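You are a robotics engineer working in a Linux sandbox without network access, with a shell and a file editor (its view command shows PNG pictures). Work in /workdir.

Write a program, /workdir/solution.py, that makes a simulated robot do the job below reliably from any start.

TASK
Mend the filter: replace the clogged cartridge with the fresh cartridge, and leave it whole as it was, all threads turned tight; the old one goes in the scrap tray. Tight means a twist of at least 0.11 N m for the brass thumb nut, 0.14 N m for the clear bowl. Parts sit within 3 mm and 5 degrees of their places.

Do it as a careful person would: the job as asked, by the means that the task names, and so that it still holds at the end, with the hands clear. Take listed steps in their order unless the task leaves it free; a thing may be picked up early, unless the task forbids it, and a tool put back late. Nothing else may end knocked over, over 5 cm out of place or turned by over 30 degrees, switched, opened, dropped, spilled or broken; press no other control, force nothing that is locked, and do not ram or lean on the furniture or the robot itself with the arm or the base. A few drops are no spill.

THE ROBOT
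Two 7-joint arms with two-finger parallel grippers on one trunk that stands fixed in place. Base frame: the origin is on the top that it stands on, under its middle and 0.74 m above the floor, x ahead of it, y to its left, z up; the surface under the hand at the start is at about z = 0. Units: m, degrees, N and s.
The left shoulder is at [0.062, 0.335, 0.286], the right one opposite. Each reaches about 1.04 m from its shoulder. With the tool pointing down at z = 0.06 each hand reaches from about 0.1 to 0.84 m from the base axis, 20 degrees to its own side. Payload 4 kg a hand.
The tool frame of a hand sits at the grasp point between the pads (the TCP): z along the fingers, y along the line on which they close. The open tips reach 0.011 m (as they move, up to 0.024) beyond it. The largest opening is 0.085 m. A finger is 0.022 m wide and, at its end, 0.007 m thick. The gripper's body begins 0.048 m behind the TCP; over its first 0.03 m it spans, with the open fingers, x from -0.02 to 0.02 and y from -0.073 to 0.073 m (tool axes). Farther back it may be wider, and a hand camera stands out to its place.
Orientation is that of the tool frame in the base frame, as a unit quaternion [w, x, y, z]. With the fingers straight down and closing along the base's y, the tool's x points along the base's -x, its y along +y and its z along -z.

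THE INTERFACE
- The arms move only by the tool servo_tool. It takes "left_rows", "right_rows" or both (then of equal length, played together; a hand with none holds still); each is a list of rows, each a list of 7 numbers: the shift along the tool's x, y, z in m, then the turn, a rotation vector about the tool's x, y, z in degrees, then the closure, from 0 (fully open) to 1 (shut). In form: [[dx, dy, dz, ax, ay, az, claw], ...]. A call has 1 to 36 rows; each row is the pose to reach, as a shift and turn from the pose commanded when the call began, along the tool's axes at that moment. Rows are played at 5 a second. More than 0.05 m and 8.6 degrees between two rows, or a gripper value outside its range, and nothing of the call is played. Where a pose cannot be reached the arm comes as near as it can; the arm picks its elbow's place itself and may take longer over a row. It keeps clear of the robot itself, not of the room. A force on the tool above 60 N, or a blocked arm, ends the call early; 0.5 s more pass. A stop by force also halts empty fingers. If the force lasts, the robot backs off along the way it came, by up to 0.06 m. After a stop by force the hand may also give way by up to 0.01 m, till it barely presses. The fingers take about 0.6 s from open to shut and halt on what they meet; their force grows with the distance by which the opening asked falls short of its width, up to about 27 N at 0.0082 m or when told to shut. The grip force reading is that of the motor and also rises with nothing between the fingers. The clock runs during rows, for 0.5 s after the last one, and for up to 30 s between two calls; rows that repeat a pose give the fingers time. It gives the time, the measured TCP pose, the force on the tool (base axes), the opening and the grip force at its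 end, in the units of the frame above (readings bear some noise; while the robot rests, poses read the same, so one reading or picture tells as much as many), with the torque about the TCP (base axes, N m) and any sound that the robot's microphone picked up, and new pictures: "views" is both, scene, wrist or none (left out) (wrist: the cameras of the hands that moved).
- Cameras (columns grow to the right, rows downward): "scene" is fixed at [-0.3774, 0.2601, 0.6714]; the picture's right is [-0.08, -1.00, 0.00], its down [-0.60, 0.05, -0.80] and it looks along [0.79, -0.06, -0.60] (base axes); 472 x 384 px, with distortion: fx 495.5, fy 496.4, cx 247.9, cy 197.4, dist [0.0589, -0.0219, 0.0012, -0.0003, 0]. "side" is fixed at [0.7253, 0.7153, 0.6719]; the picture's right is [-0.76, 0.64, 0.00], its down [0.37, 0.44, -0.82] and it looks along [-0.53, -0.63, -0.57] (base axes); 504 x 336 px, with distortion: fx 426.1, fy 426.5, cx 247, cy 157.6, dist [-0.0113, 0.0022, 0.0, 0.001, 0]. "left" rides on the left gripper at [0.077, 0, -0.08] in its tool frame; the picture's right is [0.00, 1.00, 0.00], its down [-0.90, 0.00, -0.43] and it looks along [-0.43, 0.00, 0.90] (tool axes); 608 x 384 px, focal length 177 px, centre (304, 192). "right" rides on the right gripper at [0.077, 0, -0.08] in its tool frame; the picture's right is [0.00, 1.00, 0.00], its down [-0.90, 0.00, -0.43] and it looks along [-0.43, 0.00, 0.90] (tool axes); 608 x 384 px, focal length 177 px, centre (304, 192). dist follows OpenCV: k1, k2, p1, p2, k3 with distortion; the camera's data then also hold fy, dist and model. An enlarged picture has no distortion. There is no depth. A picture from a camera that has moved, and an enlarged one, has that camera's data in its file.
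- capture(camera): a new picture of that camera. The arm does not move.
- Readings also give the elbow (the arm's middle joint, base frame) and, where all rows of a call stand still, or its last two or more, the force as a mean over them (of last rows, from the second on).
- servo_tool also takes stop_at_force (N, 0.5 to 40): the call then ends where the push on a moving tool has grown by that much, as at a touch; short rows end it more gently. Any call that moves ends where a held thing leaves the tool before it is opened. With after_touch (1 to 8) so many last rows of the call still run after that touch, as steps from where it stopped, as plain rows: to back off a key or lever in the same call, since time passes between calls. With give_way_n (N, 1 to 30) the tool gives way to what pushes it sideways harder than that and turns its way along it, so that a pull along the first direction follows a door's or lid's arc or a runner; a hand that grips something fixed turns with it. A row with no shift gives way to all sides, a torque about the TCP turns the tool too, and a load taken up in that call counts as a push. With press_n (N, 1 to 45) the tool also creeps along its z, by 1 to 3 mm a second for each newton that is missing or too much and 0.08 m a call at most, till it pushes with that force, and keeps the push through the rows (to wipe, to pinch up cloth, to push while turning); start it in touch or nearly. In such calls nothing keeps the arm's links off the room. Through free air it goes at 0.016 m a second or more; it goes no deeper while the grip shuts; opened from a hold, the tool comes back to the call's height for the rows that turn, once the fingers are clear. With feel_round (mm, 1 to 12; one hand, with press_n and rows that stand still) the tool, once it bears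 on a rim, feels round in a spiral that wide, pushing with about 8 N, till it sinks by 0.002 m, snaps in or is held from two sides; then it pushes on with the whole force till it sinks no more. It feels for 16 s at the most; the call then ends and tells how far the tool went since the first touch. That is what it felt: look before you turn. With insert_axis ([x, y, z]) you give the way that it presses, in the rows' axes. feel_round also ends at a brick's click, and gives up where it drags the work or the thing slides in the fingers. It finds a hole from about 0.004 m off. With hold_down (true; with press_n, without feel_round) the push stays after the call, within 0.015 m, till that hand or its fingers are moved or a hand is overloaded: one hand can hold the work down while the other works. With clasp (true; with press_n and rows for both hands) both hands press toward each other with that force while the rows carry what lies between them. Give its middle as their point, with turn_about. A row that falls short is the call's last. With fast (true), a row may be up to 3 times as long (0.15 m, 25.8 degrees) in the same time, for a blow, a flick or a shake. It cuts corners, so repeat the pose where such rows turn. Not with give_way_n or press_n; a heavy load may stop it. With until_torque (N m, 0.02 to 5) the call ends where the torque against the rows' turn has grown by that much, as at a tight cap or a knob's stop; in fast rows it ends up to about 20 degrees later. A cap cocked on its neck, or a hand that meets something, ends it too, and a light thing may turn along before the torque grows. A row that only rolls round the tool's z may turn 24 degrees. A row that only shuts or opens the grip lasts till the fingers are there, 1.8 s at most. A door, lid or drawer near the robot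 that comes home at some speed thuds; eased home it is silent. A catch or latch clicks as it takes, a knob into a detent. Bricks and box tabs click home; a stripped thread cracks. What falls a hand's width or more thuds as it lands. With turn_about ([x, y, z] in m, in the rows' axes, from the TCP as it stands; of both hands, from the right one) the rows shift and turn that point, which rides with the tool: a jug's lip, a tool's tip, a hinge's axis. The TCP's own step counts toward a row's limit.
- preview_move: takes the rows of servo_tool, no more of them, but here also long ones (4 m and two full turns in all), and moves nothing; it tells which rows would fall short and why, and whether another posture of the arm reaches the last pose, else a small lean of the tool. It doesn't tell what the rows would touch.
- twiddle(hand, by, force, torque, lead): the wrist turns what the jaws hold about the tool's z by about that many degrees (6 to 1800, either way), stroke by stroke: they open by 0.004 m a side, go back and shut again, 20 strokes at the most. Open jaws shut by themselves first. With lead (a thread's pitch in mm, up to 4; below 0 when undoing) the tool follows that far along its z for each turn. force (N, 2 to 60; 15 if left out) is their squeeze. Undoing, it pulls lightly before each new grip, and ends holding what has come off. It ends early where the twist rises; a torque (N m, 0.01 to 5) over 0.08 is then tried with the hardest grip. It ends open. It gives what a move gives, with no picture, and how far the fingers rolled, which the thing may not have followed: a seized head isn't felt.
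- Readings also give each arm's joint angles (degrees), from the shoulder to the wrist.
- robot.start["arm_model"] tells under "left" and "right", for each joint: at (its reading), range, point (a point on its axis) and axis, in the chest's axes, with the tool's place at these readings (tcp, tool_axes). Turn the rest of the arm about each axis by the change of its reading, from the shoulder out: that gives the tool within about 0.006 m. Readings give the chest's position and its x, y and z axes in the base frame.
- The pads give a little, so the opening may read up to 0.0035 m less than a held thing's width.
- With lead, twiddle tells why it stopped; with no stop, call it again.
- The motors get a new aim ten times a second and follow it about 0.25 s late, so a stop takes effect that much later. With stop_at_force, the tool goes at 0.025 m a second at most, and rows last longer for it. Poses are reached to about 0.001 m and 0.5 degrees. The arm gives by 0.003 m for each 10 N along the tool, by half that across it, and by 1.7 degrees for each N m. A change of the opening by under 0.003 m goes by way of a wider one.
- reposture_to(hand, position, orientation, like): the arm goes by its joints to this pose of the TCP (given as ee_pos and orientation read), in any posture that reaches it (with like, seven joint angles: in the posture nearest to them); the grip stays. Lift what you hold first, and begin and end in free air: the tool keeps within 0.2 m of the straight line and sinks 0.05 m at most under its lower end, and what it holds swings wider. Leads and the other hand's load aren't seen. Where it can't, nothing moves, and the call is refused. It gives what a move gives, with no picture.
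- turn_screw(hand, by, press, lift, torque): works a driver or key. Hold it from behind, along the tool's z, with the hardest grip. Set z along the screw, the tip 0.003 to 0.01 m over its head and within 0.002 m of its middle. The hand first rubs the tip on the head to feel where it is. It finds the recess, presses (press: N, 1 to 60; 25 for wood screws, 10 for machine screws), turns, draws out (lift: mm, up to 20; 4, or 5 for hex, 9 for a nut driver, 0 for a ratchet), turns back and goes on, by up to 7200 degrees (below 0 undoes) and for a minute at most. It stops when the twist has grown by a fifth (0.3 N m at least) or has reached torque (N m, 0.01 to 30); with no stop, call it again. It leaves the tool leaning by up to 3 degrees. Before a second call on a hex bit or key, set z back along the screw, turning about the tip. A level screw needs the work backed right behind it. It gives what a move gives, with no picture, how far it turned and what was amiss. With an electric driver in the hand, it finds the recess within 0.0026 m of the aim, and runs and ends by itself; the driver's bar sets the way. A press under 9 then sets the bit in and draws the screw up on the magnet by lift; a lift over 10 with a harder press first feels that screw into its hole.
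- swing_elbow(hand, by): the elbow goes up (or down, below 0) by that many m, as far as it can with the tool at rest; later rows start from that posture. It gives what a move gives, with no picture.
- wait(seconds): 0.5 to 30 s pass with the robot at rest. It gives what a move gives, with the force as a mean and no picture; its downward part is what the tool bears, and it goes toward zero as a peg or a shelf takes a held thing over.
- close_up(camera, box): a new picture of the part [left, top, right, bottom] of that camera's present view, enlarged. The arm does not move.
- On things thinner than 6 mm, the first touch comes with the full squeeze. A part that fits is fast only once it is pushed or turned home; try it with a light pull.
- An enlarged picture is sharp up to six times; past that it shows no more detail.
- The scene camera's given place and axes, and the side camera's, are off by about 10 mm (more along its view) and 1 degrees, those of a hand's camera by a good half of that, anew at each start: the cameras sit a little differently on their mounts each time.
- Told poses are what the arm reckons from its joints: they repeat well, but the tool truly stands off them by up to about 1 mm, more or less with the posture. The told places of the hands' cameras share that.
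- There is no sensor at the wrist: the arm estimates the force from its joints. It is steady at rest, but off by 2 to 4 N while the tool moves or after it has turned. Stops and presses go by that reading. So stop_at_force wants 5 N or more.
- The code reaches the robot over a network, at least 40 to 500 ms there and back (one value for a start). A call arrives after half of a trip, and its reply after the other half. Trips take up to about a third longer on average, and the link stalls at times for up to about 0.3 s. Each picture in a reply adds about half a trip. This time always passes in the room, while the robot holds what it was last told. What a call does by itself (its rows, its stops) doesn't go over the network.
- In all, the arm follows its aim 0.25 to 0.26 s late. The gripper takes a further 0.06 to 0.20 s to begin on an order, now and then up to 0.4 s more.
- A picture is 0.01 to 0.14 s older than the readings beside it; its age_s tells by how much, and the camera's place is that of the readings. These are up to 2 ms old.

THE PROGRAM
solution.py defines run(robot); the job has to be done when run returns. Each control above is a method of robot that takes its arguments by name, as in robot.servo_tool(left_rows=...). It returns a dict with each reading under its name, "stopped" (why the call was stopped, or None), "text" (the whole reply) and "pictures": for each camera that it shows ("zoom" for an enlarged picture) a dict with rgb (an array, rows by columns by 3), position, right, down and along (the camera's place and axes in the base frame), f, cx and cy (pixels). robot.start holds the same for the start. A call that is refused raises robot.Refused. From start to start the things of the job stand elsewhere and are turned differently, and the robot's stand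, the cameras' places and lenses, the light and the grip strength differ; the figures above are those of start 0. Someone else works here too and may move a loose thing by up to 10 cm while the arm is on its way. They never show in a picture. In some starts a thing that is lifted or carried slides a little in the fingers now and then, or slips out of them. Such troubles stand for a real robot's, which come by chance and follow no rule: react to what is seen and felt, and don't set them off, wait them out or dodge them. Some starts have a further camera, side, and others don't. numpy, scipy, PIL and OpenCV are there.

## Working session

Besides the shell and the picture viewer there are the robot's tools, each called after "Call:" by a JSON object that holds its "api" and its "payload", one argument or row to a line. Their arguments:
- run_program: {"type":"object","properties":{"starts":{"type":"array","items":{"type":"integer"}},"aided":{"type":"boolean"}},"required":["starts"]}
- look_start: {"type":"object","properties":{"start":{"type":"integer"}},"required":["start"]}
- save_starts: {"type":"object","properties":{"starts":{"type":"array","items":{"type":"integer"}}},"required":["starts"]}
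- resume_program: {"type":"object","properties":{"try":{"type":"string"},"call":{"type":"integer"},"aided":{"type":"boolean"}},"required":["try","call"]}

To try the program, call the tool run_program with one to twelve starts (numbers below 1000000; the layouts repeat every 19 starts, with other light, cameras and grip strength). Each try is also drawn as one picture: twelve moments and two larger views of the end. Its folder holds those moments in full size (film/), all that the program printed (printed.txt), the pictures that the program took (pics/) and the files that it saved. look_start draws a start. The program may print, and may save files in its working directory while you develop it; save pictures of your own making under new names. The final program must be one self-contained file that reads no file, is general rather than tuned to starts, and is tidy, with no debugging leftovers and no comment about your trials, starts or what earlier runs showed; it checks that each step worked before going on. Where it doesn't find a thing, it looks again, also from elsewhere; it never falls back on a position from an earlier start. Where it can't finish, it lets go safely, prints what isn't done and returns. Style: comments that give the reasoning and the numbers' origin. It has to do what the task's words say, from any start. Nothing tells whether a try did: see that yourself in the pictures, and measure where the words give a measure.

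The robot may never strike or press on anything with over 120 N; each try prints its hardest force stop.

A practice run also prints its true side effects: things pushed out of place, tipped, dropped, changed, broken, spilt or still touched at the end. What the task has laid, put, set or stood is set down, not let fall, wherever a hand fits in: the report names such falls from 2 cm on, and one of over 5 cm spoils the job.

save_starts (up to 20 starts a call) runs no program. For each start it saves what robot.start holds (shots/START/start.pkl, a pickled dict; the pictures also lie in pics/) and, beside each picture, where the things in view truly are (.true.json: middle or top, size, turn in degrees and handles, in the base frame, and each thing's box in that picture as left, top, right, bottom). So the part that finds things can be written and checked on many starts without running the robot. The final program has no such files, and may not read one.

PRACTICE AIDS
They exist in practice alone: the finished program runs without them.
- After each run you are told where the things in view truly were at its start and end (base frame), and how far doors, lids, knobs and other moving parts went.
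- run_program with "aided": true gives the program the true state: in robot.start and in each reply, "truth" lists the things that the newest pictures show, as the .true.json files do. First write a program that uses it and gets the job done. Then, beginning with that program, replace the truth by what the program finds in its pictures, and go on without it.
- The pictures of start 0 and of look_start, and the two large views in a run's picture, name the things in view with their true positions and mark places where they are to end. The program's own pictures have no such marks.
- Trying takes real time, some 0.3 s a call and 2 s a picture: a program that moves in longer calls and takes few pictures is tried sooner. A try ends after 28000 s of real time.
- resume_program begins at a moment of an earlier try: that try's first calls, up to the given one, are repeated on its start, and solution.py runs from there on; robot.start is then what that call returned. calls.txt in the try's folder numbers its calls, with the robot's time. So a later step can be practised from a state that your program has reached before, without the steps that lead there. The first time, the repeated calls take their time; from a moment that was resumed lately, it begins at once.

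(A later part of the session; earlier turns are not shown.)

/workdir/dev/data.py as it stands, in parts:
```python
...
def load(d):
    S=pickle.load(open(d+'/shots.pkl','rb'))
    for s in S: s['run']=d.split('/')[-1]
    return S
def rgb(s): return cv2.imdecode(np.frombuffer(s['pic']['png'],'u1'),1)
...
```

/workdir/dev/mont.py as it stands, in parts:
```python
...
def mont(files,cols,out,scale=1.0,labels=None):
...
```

View /tmp/a.png

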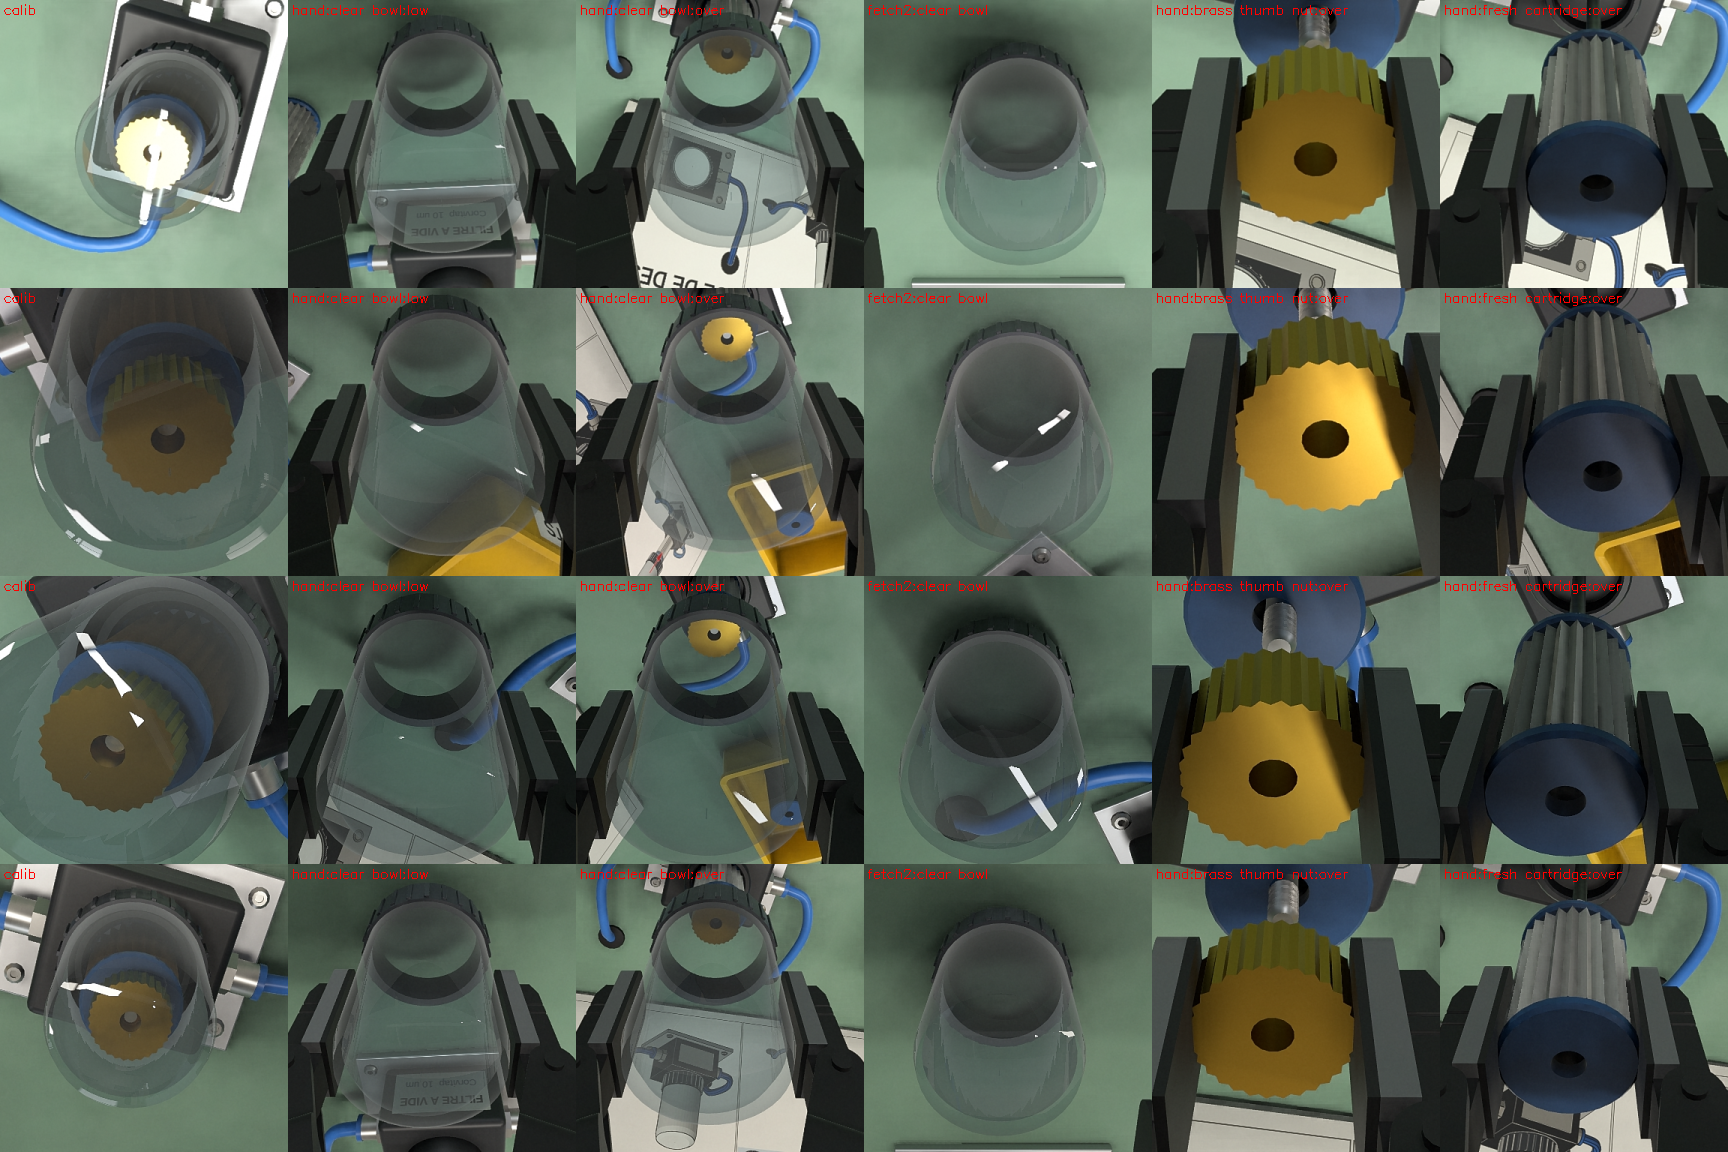

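```bash
cd /workdir && ls && ls dev runs && cat dev/motion0.py
```

```text
dev
pics
runs
shots
solution.py
start0
dev:
aided0.py
col.py
data.py
events.py
last.sh
lib0.py
mont.py
motion0.py
ortho.py
spy.py
sum0.py

runs:
002_start0
003_start0
004_start0
005_start0
006_start0
007_start0
008_start0
009_start0
010_start0
011_start5
011_start9
012_start1
012_start10
012_start12
012_start13
012_start15
012_start17
012_start2
012_start3
012_start7
012_start8
import numpy as np, cv2, pickle
from scipy.spatial.transform import Rotation

UP = np.array([0.0, 0.0, 1.0])
def wrap(a): return (a + 180.0) % 360.0 - 180.0
def level(a): return np.array([np.cos(np.radians(a)), np.sin(np.radians(a)), 0.0])
def bearing(v): return float(np.degrees(np.arctan2(v[1], v[0])))
def tool_axes(heading, pitch=0.0):
    return Rotation.from_euler("ZXY", [heading, 180.0, pitch], degrees=True).as_matrix()
def claw_for(w): return float(np.clip(1 - w / 0.085, 0, 1))

class Arm:
    def __init__(self, robot, hand, reply):
        self.robot, self.hand, self.reply = robot, hand, reply
        self.side = 1 if hand == "left" else -1
        self.shoulder = np.array([0.06, 0.33 * self.side, 0.286])
        self.aim_pos, self.aim_axes = self.pos, self.axes
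        self.claw = 0.0
    def read(self, k): return self.reply[f"{self.hand}_{k}"]
    @property
    def pos(self): return np.array(self.read("ee_pos"))
    @property
    def axes(self):
        w, x, y, z = self.read("orientation"); return Rotation.from_quat([x, y, z, w]).as_matrix()
    @property
    def heading(self): return wrap(bearing(self.axes[:, 1]) + 90)
    @property
    def pitch(self):
        z = self.axes[:, 2]; return np.degrees(np.arctan2(z @ level(self.heading), -z[2]))
    def azimuth(self, p): return bearing(p - self.shoulder)
    @property
    def roll(self):
        j = -self.side * self.read("joint angles")[6]
        return j + wrap(self.heading - self.azimuth(self.pos) - j)
    def servo(self, rows, **o):
        rows = [[float(v) for v in r] for r in rows]
        self.reply = self.robot.servo_tool(**{self.hand + "_rows": rows}, **o)
        self.claw = rows[-1][6]
        self.aim_pos = self.aim_pos + self.aim_axes @ rows[-1][:3]
        self.aim_axes = self.aim_axes @ Rotation.from_rotvec(rows[-1][3:6], degrees=True).as_matrix()
        if self.reply["stopped"] or "press_n" in o:
            self.aim_pos, self.aim_axes = self.pos, self.axes
        return self.reply["stopped"]
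    def call(self, name, **o):
        self.reply = getattr(self.robot, name)(hand=self.hand, **o)
        self.aim_pos, self.aim_axes = self.pos, self.axes
        return self.reply
    def follow(self, poses, claw=None, **o):
        claw = self.claw if claw is None else claw
        for i in range(0, len(poses), 20):
            rows = [[*(self.aim_axes.T @ (p - self.aim_pos)), *Rotation.from_matrix(self.aim_axes.T @ R).as_rotvec(degrees=True), claw] for p, R in poses[i:i + 20]]
            if self.servo(rows, **o): return self.reply["stopped"]
    def line(self, p, R=None, step=0.03, claw=None, **o):
        R = self.aim_axes if R is None else R
        w = Rotation.from_matrix(self.aim_axes.T @ R).as_rotvec(degrees=True)
        n = int(max(np.linalg.norm(p - self.aim_pos) / step, np.linalg.norm(w) / 8)) + 1
        return self.follow([(self.aim_pos + (p - self.aim_pos) * k / n, self.aim_axes @ Rotation.from_rotvec(w * k / n, degrees=True).as_matrix()) for k in range(1, n + 1)], claw, **o)
    def arc(self, p, heading, pitch=0.0, step=0.035, **o):
        def polar(p, roll, pitch): return np.array([np.hypot(*(p - self.shoulder)[:2]), self.azimuth(p), p[2], roll, pitch])
        a, b = polar(self.aim_pos, self.roll, self.pitch), polar(p, wrap(heading - self.azimuth(p)), pitch)
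        d = b - a
        n = int(max(np.linalg.norm([d[0], np.radians(d[1]) * max(a[0], b[0]), d[2]]) / step, np.hypot(d[1] + d[3], d[4]) / 7.5)) + 1
        poses = []
        for k in range(1, n + 1):
            r, az, z, roll, pi = a + d * k / n
            q = self.shoulder + r * level(az); q[2] = z
            poses.append((q, tool_axes(az + roll, pi)))
        return self.follow(poses, **o)
    def settle(self, p, R):
        for _ in range(3):
            e = p - self.pos
            if np.linalg.norm(e) < 0.0005: break
            self.aim_pos, self.aim_axes = self.pos, self.axes
            self.line(p, R)
    def grip(self, claw): return self.servo([[0, 0, 0, 0, 0, 0, claw]])
```

```bash
cd /workdir && cat dev/aided0.py && cat dev/spy.py && cat dev/data.py && cat dev/mont.py && cat dev/events.py
```

```text
class Lost(Exception): pass
SP={'clear bowl':dict(w=.052,h=.081,seat=.046,grip=.062,pitch=3.,turns=2,tq=.3,open=.070),
    'brass thumb nut':dict(w=.026,h=.016,seat=.098,grip=.026,pitch=1.,turns=6,tq=.2,open=.042),
    'fresh cartridge':dict(w=.034,h=.052,seat=.046,grip=.050,open=.055),'clogged cartridge':dict(w=.034,h=.052,seat=.046,grip=.050,open=.055)}
def run(robot):
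    T=robot.T; st=robot.start
    main=min(('left','right'),key=lambda h:abs(st[h+'_ee_pos'][1]))
    a=Arm(robot,main,st); o=Arm(robot,'left' if main=='right' else 'right',st)
    C=lambda n:np.array([*T[n]['centre'][:2],0.])
    def pic(tag,P=None,r=0.04):
        robot.tag=tag
        p=robot.capture(camera=main)['pictures'][main]
        if P is not None:
            d=P-p['position']; z=d@p['along']; u=p['f']*(d@p['right'])/z+p['cx']; v=p['f']*(d@p['down'])/z+p['cy']; h=max(32,p['f']*r/z)
            u=np.clip(u,h,608-h); v=np.clip(v,h,384-h)
            robot.close_up(camera=main,box=[int(u-h),int(v-h),int(u+h),int(v+h)])
    def inhand(n,tag):
        S=SP[n]; pic('hand:'+n+':'+tag,a.pos+a.axes[:,2]*(S['grip']-S['h']*.65),S['h']*.4+.015)
        print('INHAND',n,tag,(1000*a.axes.T@(np.array(T[n]['centre'])-a.pos)-[0,0,1000*(S['grip']-S['h']/2)]).round(1),'tilt',T[n]['tilt'],'o',a.read('opening'),'t',a.reply['time_s'])
        if a.read('opening')<S['w']-.006: raise Lost(n)
    def survey():
        for x,y,roll in ((.30,0,130),(.25,.10,40),(.30,0,-50),(.22,-.02,-140)):
            p=np.array([x,-a.side*y,.38]); a.arc(p,a.azimuth(p)-a.side*roll,10,claw=0); pic('survey')
    p=o.shoulder+0.24*level(45 if o.side>0 else 0); p[2]=.5
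    o.line(np.array([*o.pos[:2],.45])); o.arc(p,o.azimuth(p)+np.clip(o.roll,-130,130))
    a.line(np.array([*a.pos[:2],.38]))
    survey()
    F=C('clear bowl'); az=a.azimuth(F)
    for roll,z,dx,dy in ((-135,.30,0,.05),(-135,.16,0,0),(-45,.16,-.03,.04),(-45,.26,0,0),(45,.16,0,0),(45,.2,-.03,-.06),(135,.28,0,0),(135,.16,0,0)):
        R=tool_axes(az+roll); a.arc(F+UP*z+R@[dx,dy,0],az+roll); pic('calib',F+UP*.106,.03)
    def spot(avoid):
        best=None; L=T['leaflet']; Rl=Rotation.from_euler('z',L['yaw'],degrees=True).as_matrix()
        for x in np.arange(.1,.5,.01):
            for y in np.arange(-.25,.3,.01):
                q=np.array([x,y,0]); l=np.abs(Rl.T@(q-C('leaflet')))[:2]-[.21,.097]
                d=min([np.linalg.norm(np.maximum(l,0)),np.linalg.norm(q-F)-.075,np.linalg.norm(q-C('scrap tray'))-.09,np.linalg.norm(q)-.11,np.hypot(*(q-o.shoulder)[:2])-.11]+[np.linalg.norm(q-C(n))-.03 for n in avoid])
                r=np.hypot(*(q-a.shoulder)[:2])
                if .3<r<.62:
                    s=min(d,.06)*5-np.linalg.norm(q-F)
                    if best is None or s>best[0]: best=s,q
        return best[1]
    def stroke(S,ang):
        n=int(np.ceil(abs(ang)/23.5)); a.grip(1)
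        a.servo([[0,0,ang*k/n*S['pitch']/360e3,0,0,ang*k/n,1] for k in range(1,n+1)])
    def back(S,ang):
        n=int(np.ceil(abs(ang)/23.5)); c=claw_for(S['open'])
        a.grip(c); a.servo([[0,0,0,0,0,ang*k/n,c] for k in range(1,n+1)])
    def undo(n):
        S=SP[n]; a.arc(F+UP*.17,az-135,claw=claw_for(S['open'])); pic('over:'+n,F+UP*.106,.03)
        p=F+UP*(S['seat']+S['grip']); a.line(p); a.settle(p,a.aim_axes)
        for k in range(12):
            stroke(S,-270)
            if k==0: inhand(n,'fixed')
            if (k+1)*270>=S['turns']*360:
                z=a.pos[2]; a.line(a.aim_pos+UP*.004)
                if a.pos[2]-z>.002: break
                a.line(a.aim_pos-UP*.004)
            back(S,270)
        inhand(n,'free')
    def put(n,q,z,floor=0,pitch=0):
        S=SP[n]
        a.line(np.array([*a.aim_pos[:2],z]),step=.015); inhand(n,'lifted')
        a.arc(q+UP*z,a.azimuth(q)+np.clip(a.roll,-100,100)); inhand(n,'carried')
        a.line(q+UP*(S['grip']+floor+.02)); inhand(n,'low')
        a.line(q+UP*(S['grip']+floor-.012),step=.003,stop_at_force=7); inhand(n,'down')
        a.grip(claw_for(S['open'])); a.line(q+UP*.17); pic('put:'+n,q+UP*S['h']/2,.06)
    def fetch(n):
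        S=SP[n]
        for k in range(3):
            q=C(n); r=np.hypot(*(q-a.shoulder)[:2]); pitch=0
            hd=a.azimuth(q)+np.clip(wrap(bearing(q)-a.azimuth(q)),-130,130) if np.linalg.norm(q)<.16 else a.azimuth(q)+np.clip(wrap(bearing(q-F)-a.azimuth(q)),-130,130)
            a.arc(q+UP*.17,hd,claw=claw_for(S['open'])); pic('fetch:'+n,q+UP*S['h']/2,.06)
            if np.linalg.norm(C(n)-q)>.002: print('MOVED',n,q,C(n)); continue
            a.line(q+UP*(S['h']+.04)); pic('fetch2:'+n,q+UP*S['h']/2,.05)
            if np.linalg.norm(C(n)-q)>.002: print('MOVED late',n,q,C(n)); a.line(q+UP*.17); continue
            break
        a.line(q+UP*S['grip']); a.settle(a.aim_pos,a.aim_axes); a.grip(1); inhand(n,'gripped')
    def mount(n,zfoot,rest):
        S=SP[n]; z=zfoot+S['grip']+.01
        a.line(np.array([*a.aim_pos[:2],z]),step=.02); inhand(n,'lifted')
        a.arc(F+UP*z,az+135); a.settle(a.aim_pos,a.aim_axes); inhand(n,'over')
        p=a.pos+F-C(n); a.settle(p,a.aim_axes)
        a.line(np.array([*a.aim_pos[:2],rest+S['grip']-.008]),step=.003,stop_at_force=8)
        a.servo([[0,0,0,0,0,0,1]]*6,press_n=8); inhand(n,'pressed'); print('foot',T[n]['foot_top_z'])
        if T[n]['foot_top_z'][0]>rest+.0015:
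            a.servo([[0,0,0,0,0,0,1]]*6,press_n=8,feel_round=4); inhand(n,'felt'); print('foot',T[n]['foot_top_z'])
    def doup(n):
        S=SP[n]
        a.servo([[0,0,0,0,0,15*k,1] for k in range(1,19)],press_n=5); inhand(n,'started')
        z=a.pos[2]; a.line(a.aim_pos+UP*.005); print('PULL',a.pos[2]-z); a.line(a.aim_pos-UP*.005)
        left=S['turns']*360-270-60
        while left>0:
            g=min(270,left); back(S,-270); p=np.array([*F[:2],T[n]['foot_top_z'][0]+S['grip']]); a.aim_pos,a.aim_axes=a.pos,a.axes; a.line(p,tool_axes(a.heading)); stroke(S,g); left-=g; pic('stroke')
        back(S,a.roll-60)
        for k in range(2):
            r=a.call('twiddle',by=540,lead=S['pitch'],force=25,torque=S['tq']); pic('tight:'+n,F+UP*.1,.04); print('TW',r['fingers rolled'],r['stopped'],T[n]['yaw'],T[n]['foot_top_z'])
        a.claw=claw_for(S['open']); a.line(F+UP*.17)
    B,N,O,W='clear bowl','brass thumb nut','clogged cartridge','fresh cartridge'
    try:
        undo(B); put(B,spot([W]),.124+SP[B]['grip'])
        undo(N); put(N,spot([W,B]),.15)
        a.arc(F+UP*.17,az,claw=claw_for(.055)); pic('over:'+O,F+UP*.09,.04); p=F+UP*.096; a.line(p); a.settle(p,a.aim_axes); a.grip(1); inhand(O,'fixed')
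        q=C('scrap tray'); q=q+.03*level(a.azimuth(q)+180); put(O,q,.17,.004)
        if np.hypot(*(C(W)-a.shoulder)[:2])<.25: print('NEEDS TILT'); return
        fetch(W); mount(W,.115,.046); a.grip(claw_for(.055)); a.line(F+UP*.17); pic('over:'+W,F+UP*.09,.04)
        fetch(N); mount(N,.115,.104); doup(N)
        fetch(B); mount(B,.119,.052); doup(B); pic('end',F+UP*.08,.06)
        print('DONE')
    except Lost as e:
        print('LOST',e,T[str(e)]); robot.wait(seconds=3); a.line(np.array([*a.pos[:2],.3]),claw=0); survey(); print('RESTS',T[str(e)])
        q=np.array(T[str(e)]['centre'])
        if .27<np.hypot(*(q-a.shoulder)[:2])<.65 and q[2]>0 and np.linalg.norm((q-F)[:2])<.25:
            for roll in (-120,0,120): a.arc(np.array([*q[:2],.28]),a.azimuth(q)+roll); pic('lost:'+str(e),q,.06)

# ---- development harness (not part of the final program) ----
import pickle as _pickle, traceback as _tb, sys as _sys
class Spy:
    def __init__(s, robot):
        s._r = robot; s.start = robot.start; s.Refused = robot.Refused; s.n = 0; s.shots = []; s.T = {}; s.last = robot.start; s.hand = 'right'
        s.log = open('log.txt', 'w'); s._truth(robot.start); s.tag = ''
    def _truth(s, r):
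        s.T.update({t['name']: t for t in r.get('truth', []) if 'centre' in t})
    def __getattr__(s, name):
        f = getattr(s._r, name)
        def g(**k):
            r = f(**k); s.n += 1; s._truth(r)
            h = k.get('hand') or ('left' if 'left_rows' in k else 'right' if 'right_rows' in k else s.hand); s.hand = h
            where = '>'.join(x.name for x in _tb.extract_stack()[:-1] if x.filename == g.__code__.co_filename and x.name not in ('run', '_run', 'servo', 'follow', '<listcomp>'))
            extra = ' | '.join(l for l in r['text'].split('\n') if not l.startswith(('left_', 'right_', 'chest', 'time_s', 'left joints', 'right joints')) and 'of its own' not in l)
            extra = extra.replace("the force on the tool changed by as much as was asked; the commanded pose now lies on the row's line, as far along as the tool got", 'TOUCH')
            opts = {a: b for a, b in k.items() if not a.endswith('_rows') and a not in ('hand', 'box', 'camera')}
            line = f"{s.n} {where} {name if name != 'servo_tool' else len(k.get(h + '_rows'))} {opts or ''}"
            if h + '_ee_pos' in r:
                s.last = r; w, x, y, z = r[h + '_orientation']; R = Rotation.from_quat([x, y, z, w]).as_matrix()
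                line += f" t={r['time_s']} p={r[h + '_ee_pos']} hd={(np.degrees(np.arctan2(R[1, 1], R[0, 1])) + 270) % 360 - 180:.0f} tilt={np.degrees(np.arccos(min(1, -R[2, 2]))):.1f} F={r[h + '_force']} o={r[h + '_opening']} gf={r[h + '_finger_force']} q={[round(v) for v in r[h + '_joint angles']]} el={[round(v, 2) for v in r[h + '_elbow']]}"
            print(line, extra, file=s.log, flush=True)
            for c, p in r.get('pictures', {}).items():
                q = {a: b for a, b in p.items() if a != 'rgb'}; q['png'] = cv2.imencode('.png', p['rgb'])[1].tobytes()
                s.shots.append(dict(n=s.n, cam=k.get('camera', c), zoom=c == 'zoom', pic=q, where=where, tag=s.tag, truth=dict(s.T), hand=h,
                                    read={a: b for a, b in s.last.items() if a.startswith(('left_', 'right_', 'time'))}))
            return r
        return g
_run = run
def run(robot):
    s = Spy(robot)
    import builtins
    def pr(*a, **k):
        if 'file' not in k: builtins.print('##', *a, file=s.log, flush=True)
        builtins.print(*a, **k)
    globals()['print'] = pr
    try:
        _run(s)
    except Exception:
        print(_tb.format_exc())
    finally:
        _pickle.dump(s.shots, open('shots.pkl', 'wb')); s.log.close()
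        builtins.print(' ' * 2600)
import pickle,cv2,numpy as np,glob,sys
sys.path.insert(0,'/workdir/dev')
from mont import mont
def load(d):
    S=pickle.load(open(d+'/shots.pkl','rb'))
    for s in S: s['run']=d.split('/')[-1]
    return S
def rgb(s): return cv2.imdecode(np.frombuffer(s['pic']['png'],'u1'),1)
def pic(s): return dict(s['pic'],rgb=rgb(s))
import sys,cv2,numpy as np
def mont(files,cols,out,scale=1.0,labels=None):
    ims=[cv2.imread(f) if isinstance(f,str) else f for f in files]
    ims=[cv2.resize(i,None,fx=scale,fy=scale,interpolation=cv2.INTER_AREA if scale<1 else cv2.INTER_CUBIC) for i in ims]
    h=max(i.shape[0] for i in ims);w=max(i.shape[1] for i in ims)
    rows=(len(ims)+cols-1)//cols
    M=np.zeros((rows*h,cols*w,3),np.uint8)
    for k,i in enumerate(ims):
        r,c=divmod(k,cols);M[r*h:r*h+i.shape[0],c*w:c*w+i.shape[1]]=i
        t=labels[k] if labels else (files[k][-28:] if isinstance(files[k],str) else str(k))
        cv2.putText(M,t,(c*w+3,r*h+14),0,0.45,(0,0,255),1)
    cv2.imwrite(out,M)
if __name__=='__main__':
    mont(sys.argv[4:],int(sys.argv[2]),sys.argv[1],float(sys.argv[3]))
import sys,pickle,numpy as np
for d in sys.argv[1:]:
    print(d); S=pickle.load(open(d+'/shots.pkl','rb')); prev={}
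    for s in S:
        tcp=np.array(s['read'][s['hand']+'_ee_pos']); gf=s['read'][s['hand']+'_finger_force']
        for n,t in s['truth'].items():
            c=np.array(t['centre']); held=np.linalg.norm(c-tcp)<.05 and gf>8
            if n in prev and not held and np.linalg.norm(c-prev[n][0])>.004:
                print('  ',prev[n][1],'->',s['n'],s['tag'] or s['where'][-50:],n,prev[n][0],'(held)' if prev[n][2] else '','->',c,'tilt',t['tilt'],'tcp',tcp.round(3))
            prev[n]=(c,s['n'],held)
```

```bash
cd /workdir && ls runs/012_start1 runs/012_start1/film | head -40 && python3 - <<'E'
import sys; sys.path.insert(0,'dev')
from data import *
S=load('runs/012_start1')
print(len(S)); print([ (s['n'],s['tag'],s['zoom']) for s in S][:12])
ims=[rgb(s)[...,::-1].copy() for s in S if s['tag']=='survey'][:4]
mont(ims,2,'pics/m.png',1.2)
print(S[0]['pic'].keys()); print(S[0]['truth'])
E
```

```text
runs/012_start1:
calls.txt
film
film.png
log.txt
pics
printed.txt
shots.pkl
solution.py

runs/012_start1/film:
00_0s.png
01_23s.png
02_47s.png
03_72s.png
04_96s.png
05_120s.png
06_174s.png
07_220s.png
08_277s.png
09_347s.png
10_429s.png
11_515s.png
127
[(5, 'survey', False), (7, 'survey', False), (9, 'survey', False), (11, 'survey', False), (13, 'calib', False), (14, 'calib', True), (16, 'calib', False), (17, 'calib', True), (19, 'calib', False), (20, 'calib', True), (22, 'calib', False), (23, 'calib', True)]
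dict_keys(['position', 'right', 'down', 'along', 'f', 'cx', 'cy', 'age_s', 'png'])
{'fresh cartridge': {'name': 'fresh cartridge', 'centre': [0.096, 0.011, 0.026], 'size': [0.034, 0.034, 0.052], 'yaw': -60.0, 'tilt': 0, 'foot_top_z': [0.0, 0.052]}, 'brass thumb nut': {'name': 'brass thumb nut', 'centre': [0.223, 0.074, 0.106], 'size': [0.026, 0.026, 0.016], 'yaw': -135.0, 'tilt': 0, 'foot_top_z': [0.098, 0.114]}, 'clear bowl': {'name': 'clear bowl', 'centre': [0.223, 0.074, 0.087], 'size': [0.055, 0.055, 0.081], 'yaw': -135.0, 'tilt': 0, 'foot_top_z': [0.046, 0.127]}, 'clogged cartridge': {'name': 'clogged cartridge', 'centre': [0.223, 0.074, 0.072], 'size': [0.034, 0.034, 0.052], 'yaw': -135.0, 'tilt': 0, 'foot_top_z': [0.046, 0.098]}, 'leaflet': {'name': 'leaflet', 'centre': [0.412, -0.109, 0.133], 'size': [0.42, 0.193, 0.265], 'yaw': -137.0, 'tilt': 0, 'foot_top_z': [0.0, 0.265]}, 'scrap tray': {'name': 'scrap tray', 'centre': [0.407, 0.244, 0.02], 'size': [0.15, 0.11, 0.04], 'yaw': -135.0, 'tilt': 0, 'foot_top_z': [0.0, 0.04]}}
```

View /workdir/pics/m.png

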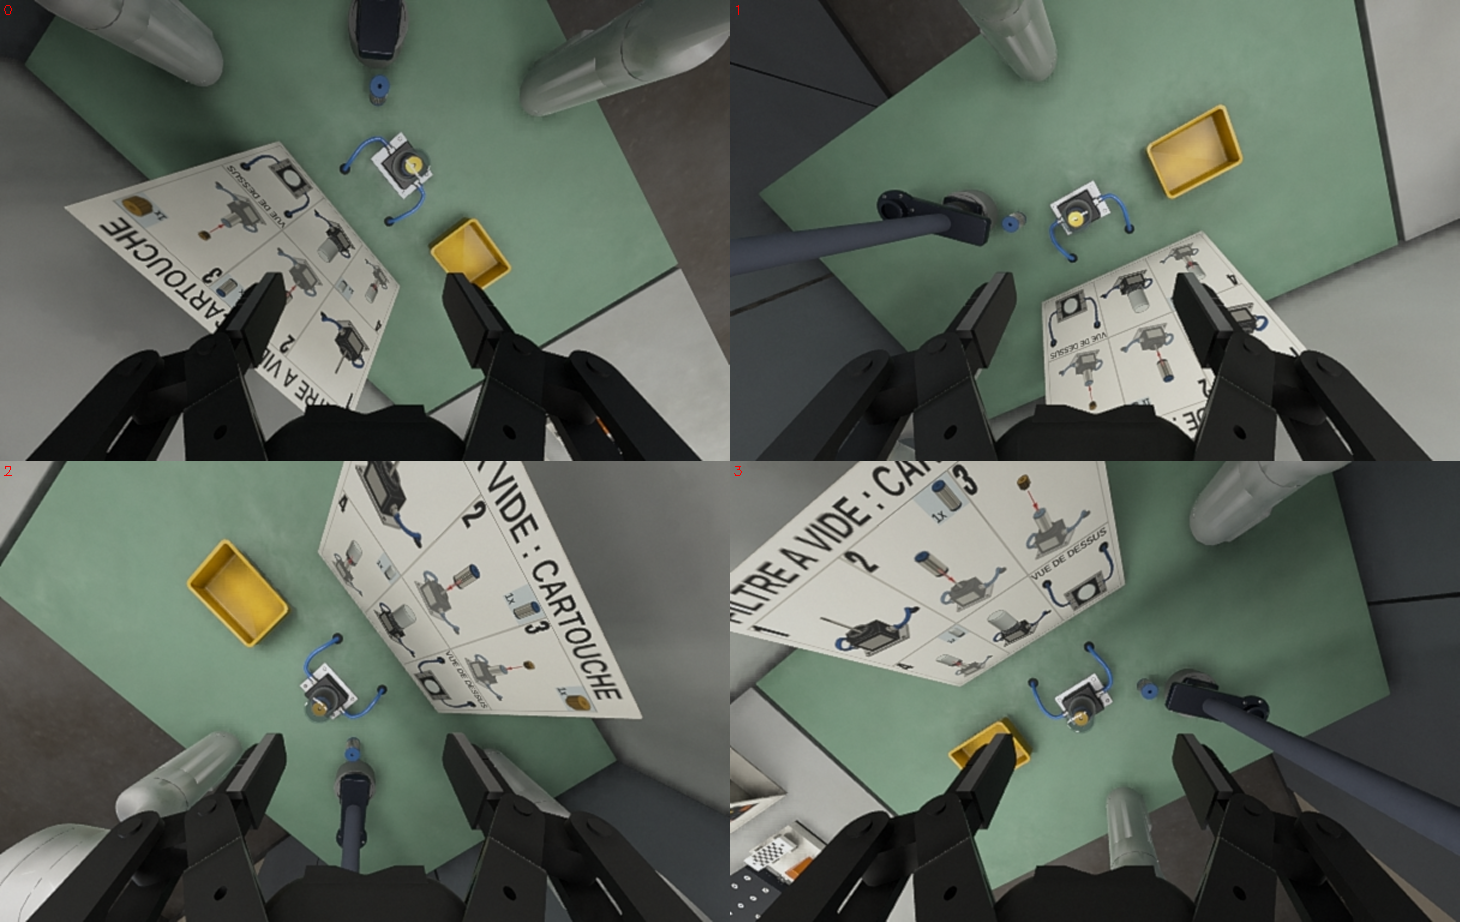

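```bash
cd /workdir && python3 - <<'E'
import sys; sys.path.insert(0,'dev')
from data import *
S=load('runs/012_start1')
Z=[s for s in S if s['zoom']]
print(len(Z))
ims=[rgb(s)[:,112:496,::-1].copy() for s in Z]
mont(ims,10,'pics/m.png',0.5,[s['tag'].replace('brass thumb ','').replace(' cartridge','').replace('clear ','').replace('hand:','h:') for s in Z])
E
cat runs/012_start1/printed.txt | head -60
```

```text
57
INHAND clear bowl fixed [ 0.5  0.2 -0.5] tilt 0 o 0.0528 t 54.4
INHAND clear bowl free [ 0.6  0.2 -0.9] tilt 1 o 0.0528 t 78.2
INHAND clear bowl lifted [ 0.4  0.3 -0.8] tilt 1 o 0.0528 t 80.4
INHAND clear bowl carried [ 0.4  1.1 -0.5] tilt 1 o 0.0528 t 82.5
INHAND clear bowl low [ 0.5  0.2 -0.5] tilt 1 o 0.0528 t 84.4
INHAND clear bowl down [ 0.3  0.5 -1.1] tilt 1 o 0.0528 t 87.3
INHAND brass thumb nut fixed [-0.  -0.1 -0.4] tilt 0 o 0.0256 t 107.7
INHAND brass thumb nut free [-0.1  0.1  0.3] tilt 0 o 0.0253 t 198.0
INHAND brass thumb nut lifted [0.2 0.2 1.6] tilt 0 o 0.0253 t 199.6
INHAND brass thumb nut carried [ 0.2 -0.   1.6] tilt 0 o 0.0253 t 201.6
INHAND brass thumb nut low [0.2 0.  1.4] tilt 0 o 0.0253 t 203.8
INHAND brass thumb nut down [0.1 0.5 1.9] tilt 0 o 0.0253 t 206.7
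INHAND clogged cartridge fixed [ 0.2 -0.2 -0.2] tilt 0 o 0.0336 t 220.3
INHAND clogged cartridge lifted [ 0.6 -0.1 -0.5] tilt 0 o 0.0336 t 222.4
INHAND clogged cartridge carried [ 0.   0.4 -0.7] tilt 0 o 0.0336 t 225.0
INHAND clogged cartridge low [ 0. -1.  0.] tilt 0 o 0.0336 t 227.0
INHAND clogged cartridge down [ 0.4 -0.5  0. ] tilt 0 o 0.0336 t 229.9
INHAND fresh cartridge gripped [ 0.6 -0.7  0. ] tilt 0 o 0.0336 t 243.7
INHAND fresh cartridge lifted [-0.3 -0.5  0.3] tilt 0 o 0.0336 t 246.2
INHAND fresh cartridge over [0.7 0.8 0.4] tilt 0 o 0.0336 t 255.9
INHAND fresh cartridge pressed [ 1.4  0.4 -0.1] tilt 0 o 0.0336 t 268.0
foot [0.046, 0.098]
INHAND brass thumb nut gripped [-0.2 -0.8 -0.3] tilt 1 o 0.0256 t 281.7
INHAND brass thumb nut lifted [-0.3 -0.7  1.2] tilt 1 o 0.0256 t 284.2
INHAND brass thumb nut over [-0.5 -0.1  1.8] tilt 1 o 0.0256 t 290.0
INHAND brass thumb nut pressed [-0.4  0.1  1.8] tilt 0 o 0.0256 t 294.9
foot [0.104, 0.12]
INHAND brass thumb nut started [-0.5  0.1  2.3] tilt 0 o 0.0253 t 303.0
PULL 0.0
TW 72.0 the twist at the wrist rose to the torque asked for -163.0 [0.098, 0.114]
TW 2.0 the twist at the wrist rose to the torque asked for -162.0 [0.098, 0.114]
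INHAND clear bowl gripped [ 0.   0.3 -0.2] tilt 0 o 0.0528 t 433.5
INHAND clear bowl lifted [ 0.4 -0.2  0.2] tilt 0 o 0.0528 t 436.0
INHAND clear bowl over [0.7 0.2 0.3] tilt 1 o 0.0528 t 440.5
INHAND clear bowl pressed [ 0.3 -0.   0.1] tilt 0 o 0.0528 t 449.9
foot [0.052, 0.133]
INHAND clear bowl started [0.3 0.2 1.2] tilt 0 o 0.0528 t 458.1
PULL 0.00010000000000000286
TW 60.0 the twist at the wrist rose to the torque asked for -77.0 [0.046, 0.127]
TW 1.0 the twist at the wrist rose to the torque asked for -77.0 [0.046, 0.127]
DONE
                                                                                                                                                                                                                                                                                                                                                                                                                                                                                                                                                                                                                                                                                                                                                                                                                                                                                                                                                                                                                                                                                                                                                                                                                                                                                                                                                                                                                                                                                                                                                                                                                                                                                                                                                                                                                                                                                                                                     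                                                                                                                                                                                                                                                                                                                                                                                                                                                                                                                                                                                                                                                                                                                                                                   
```

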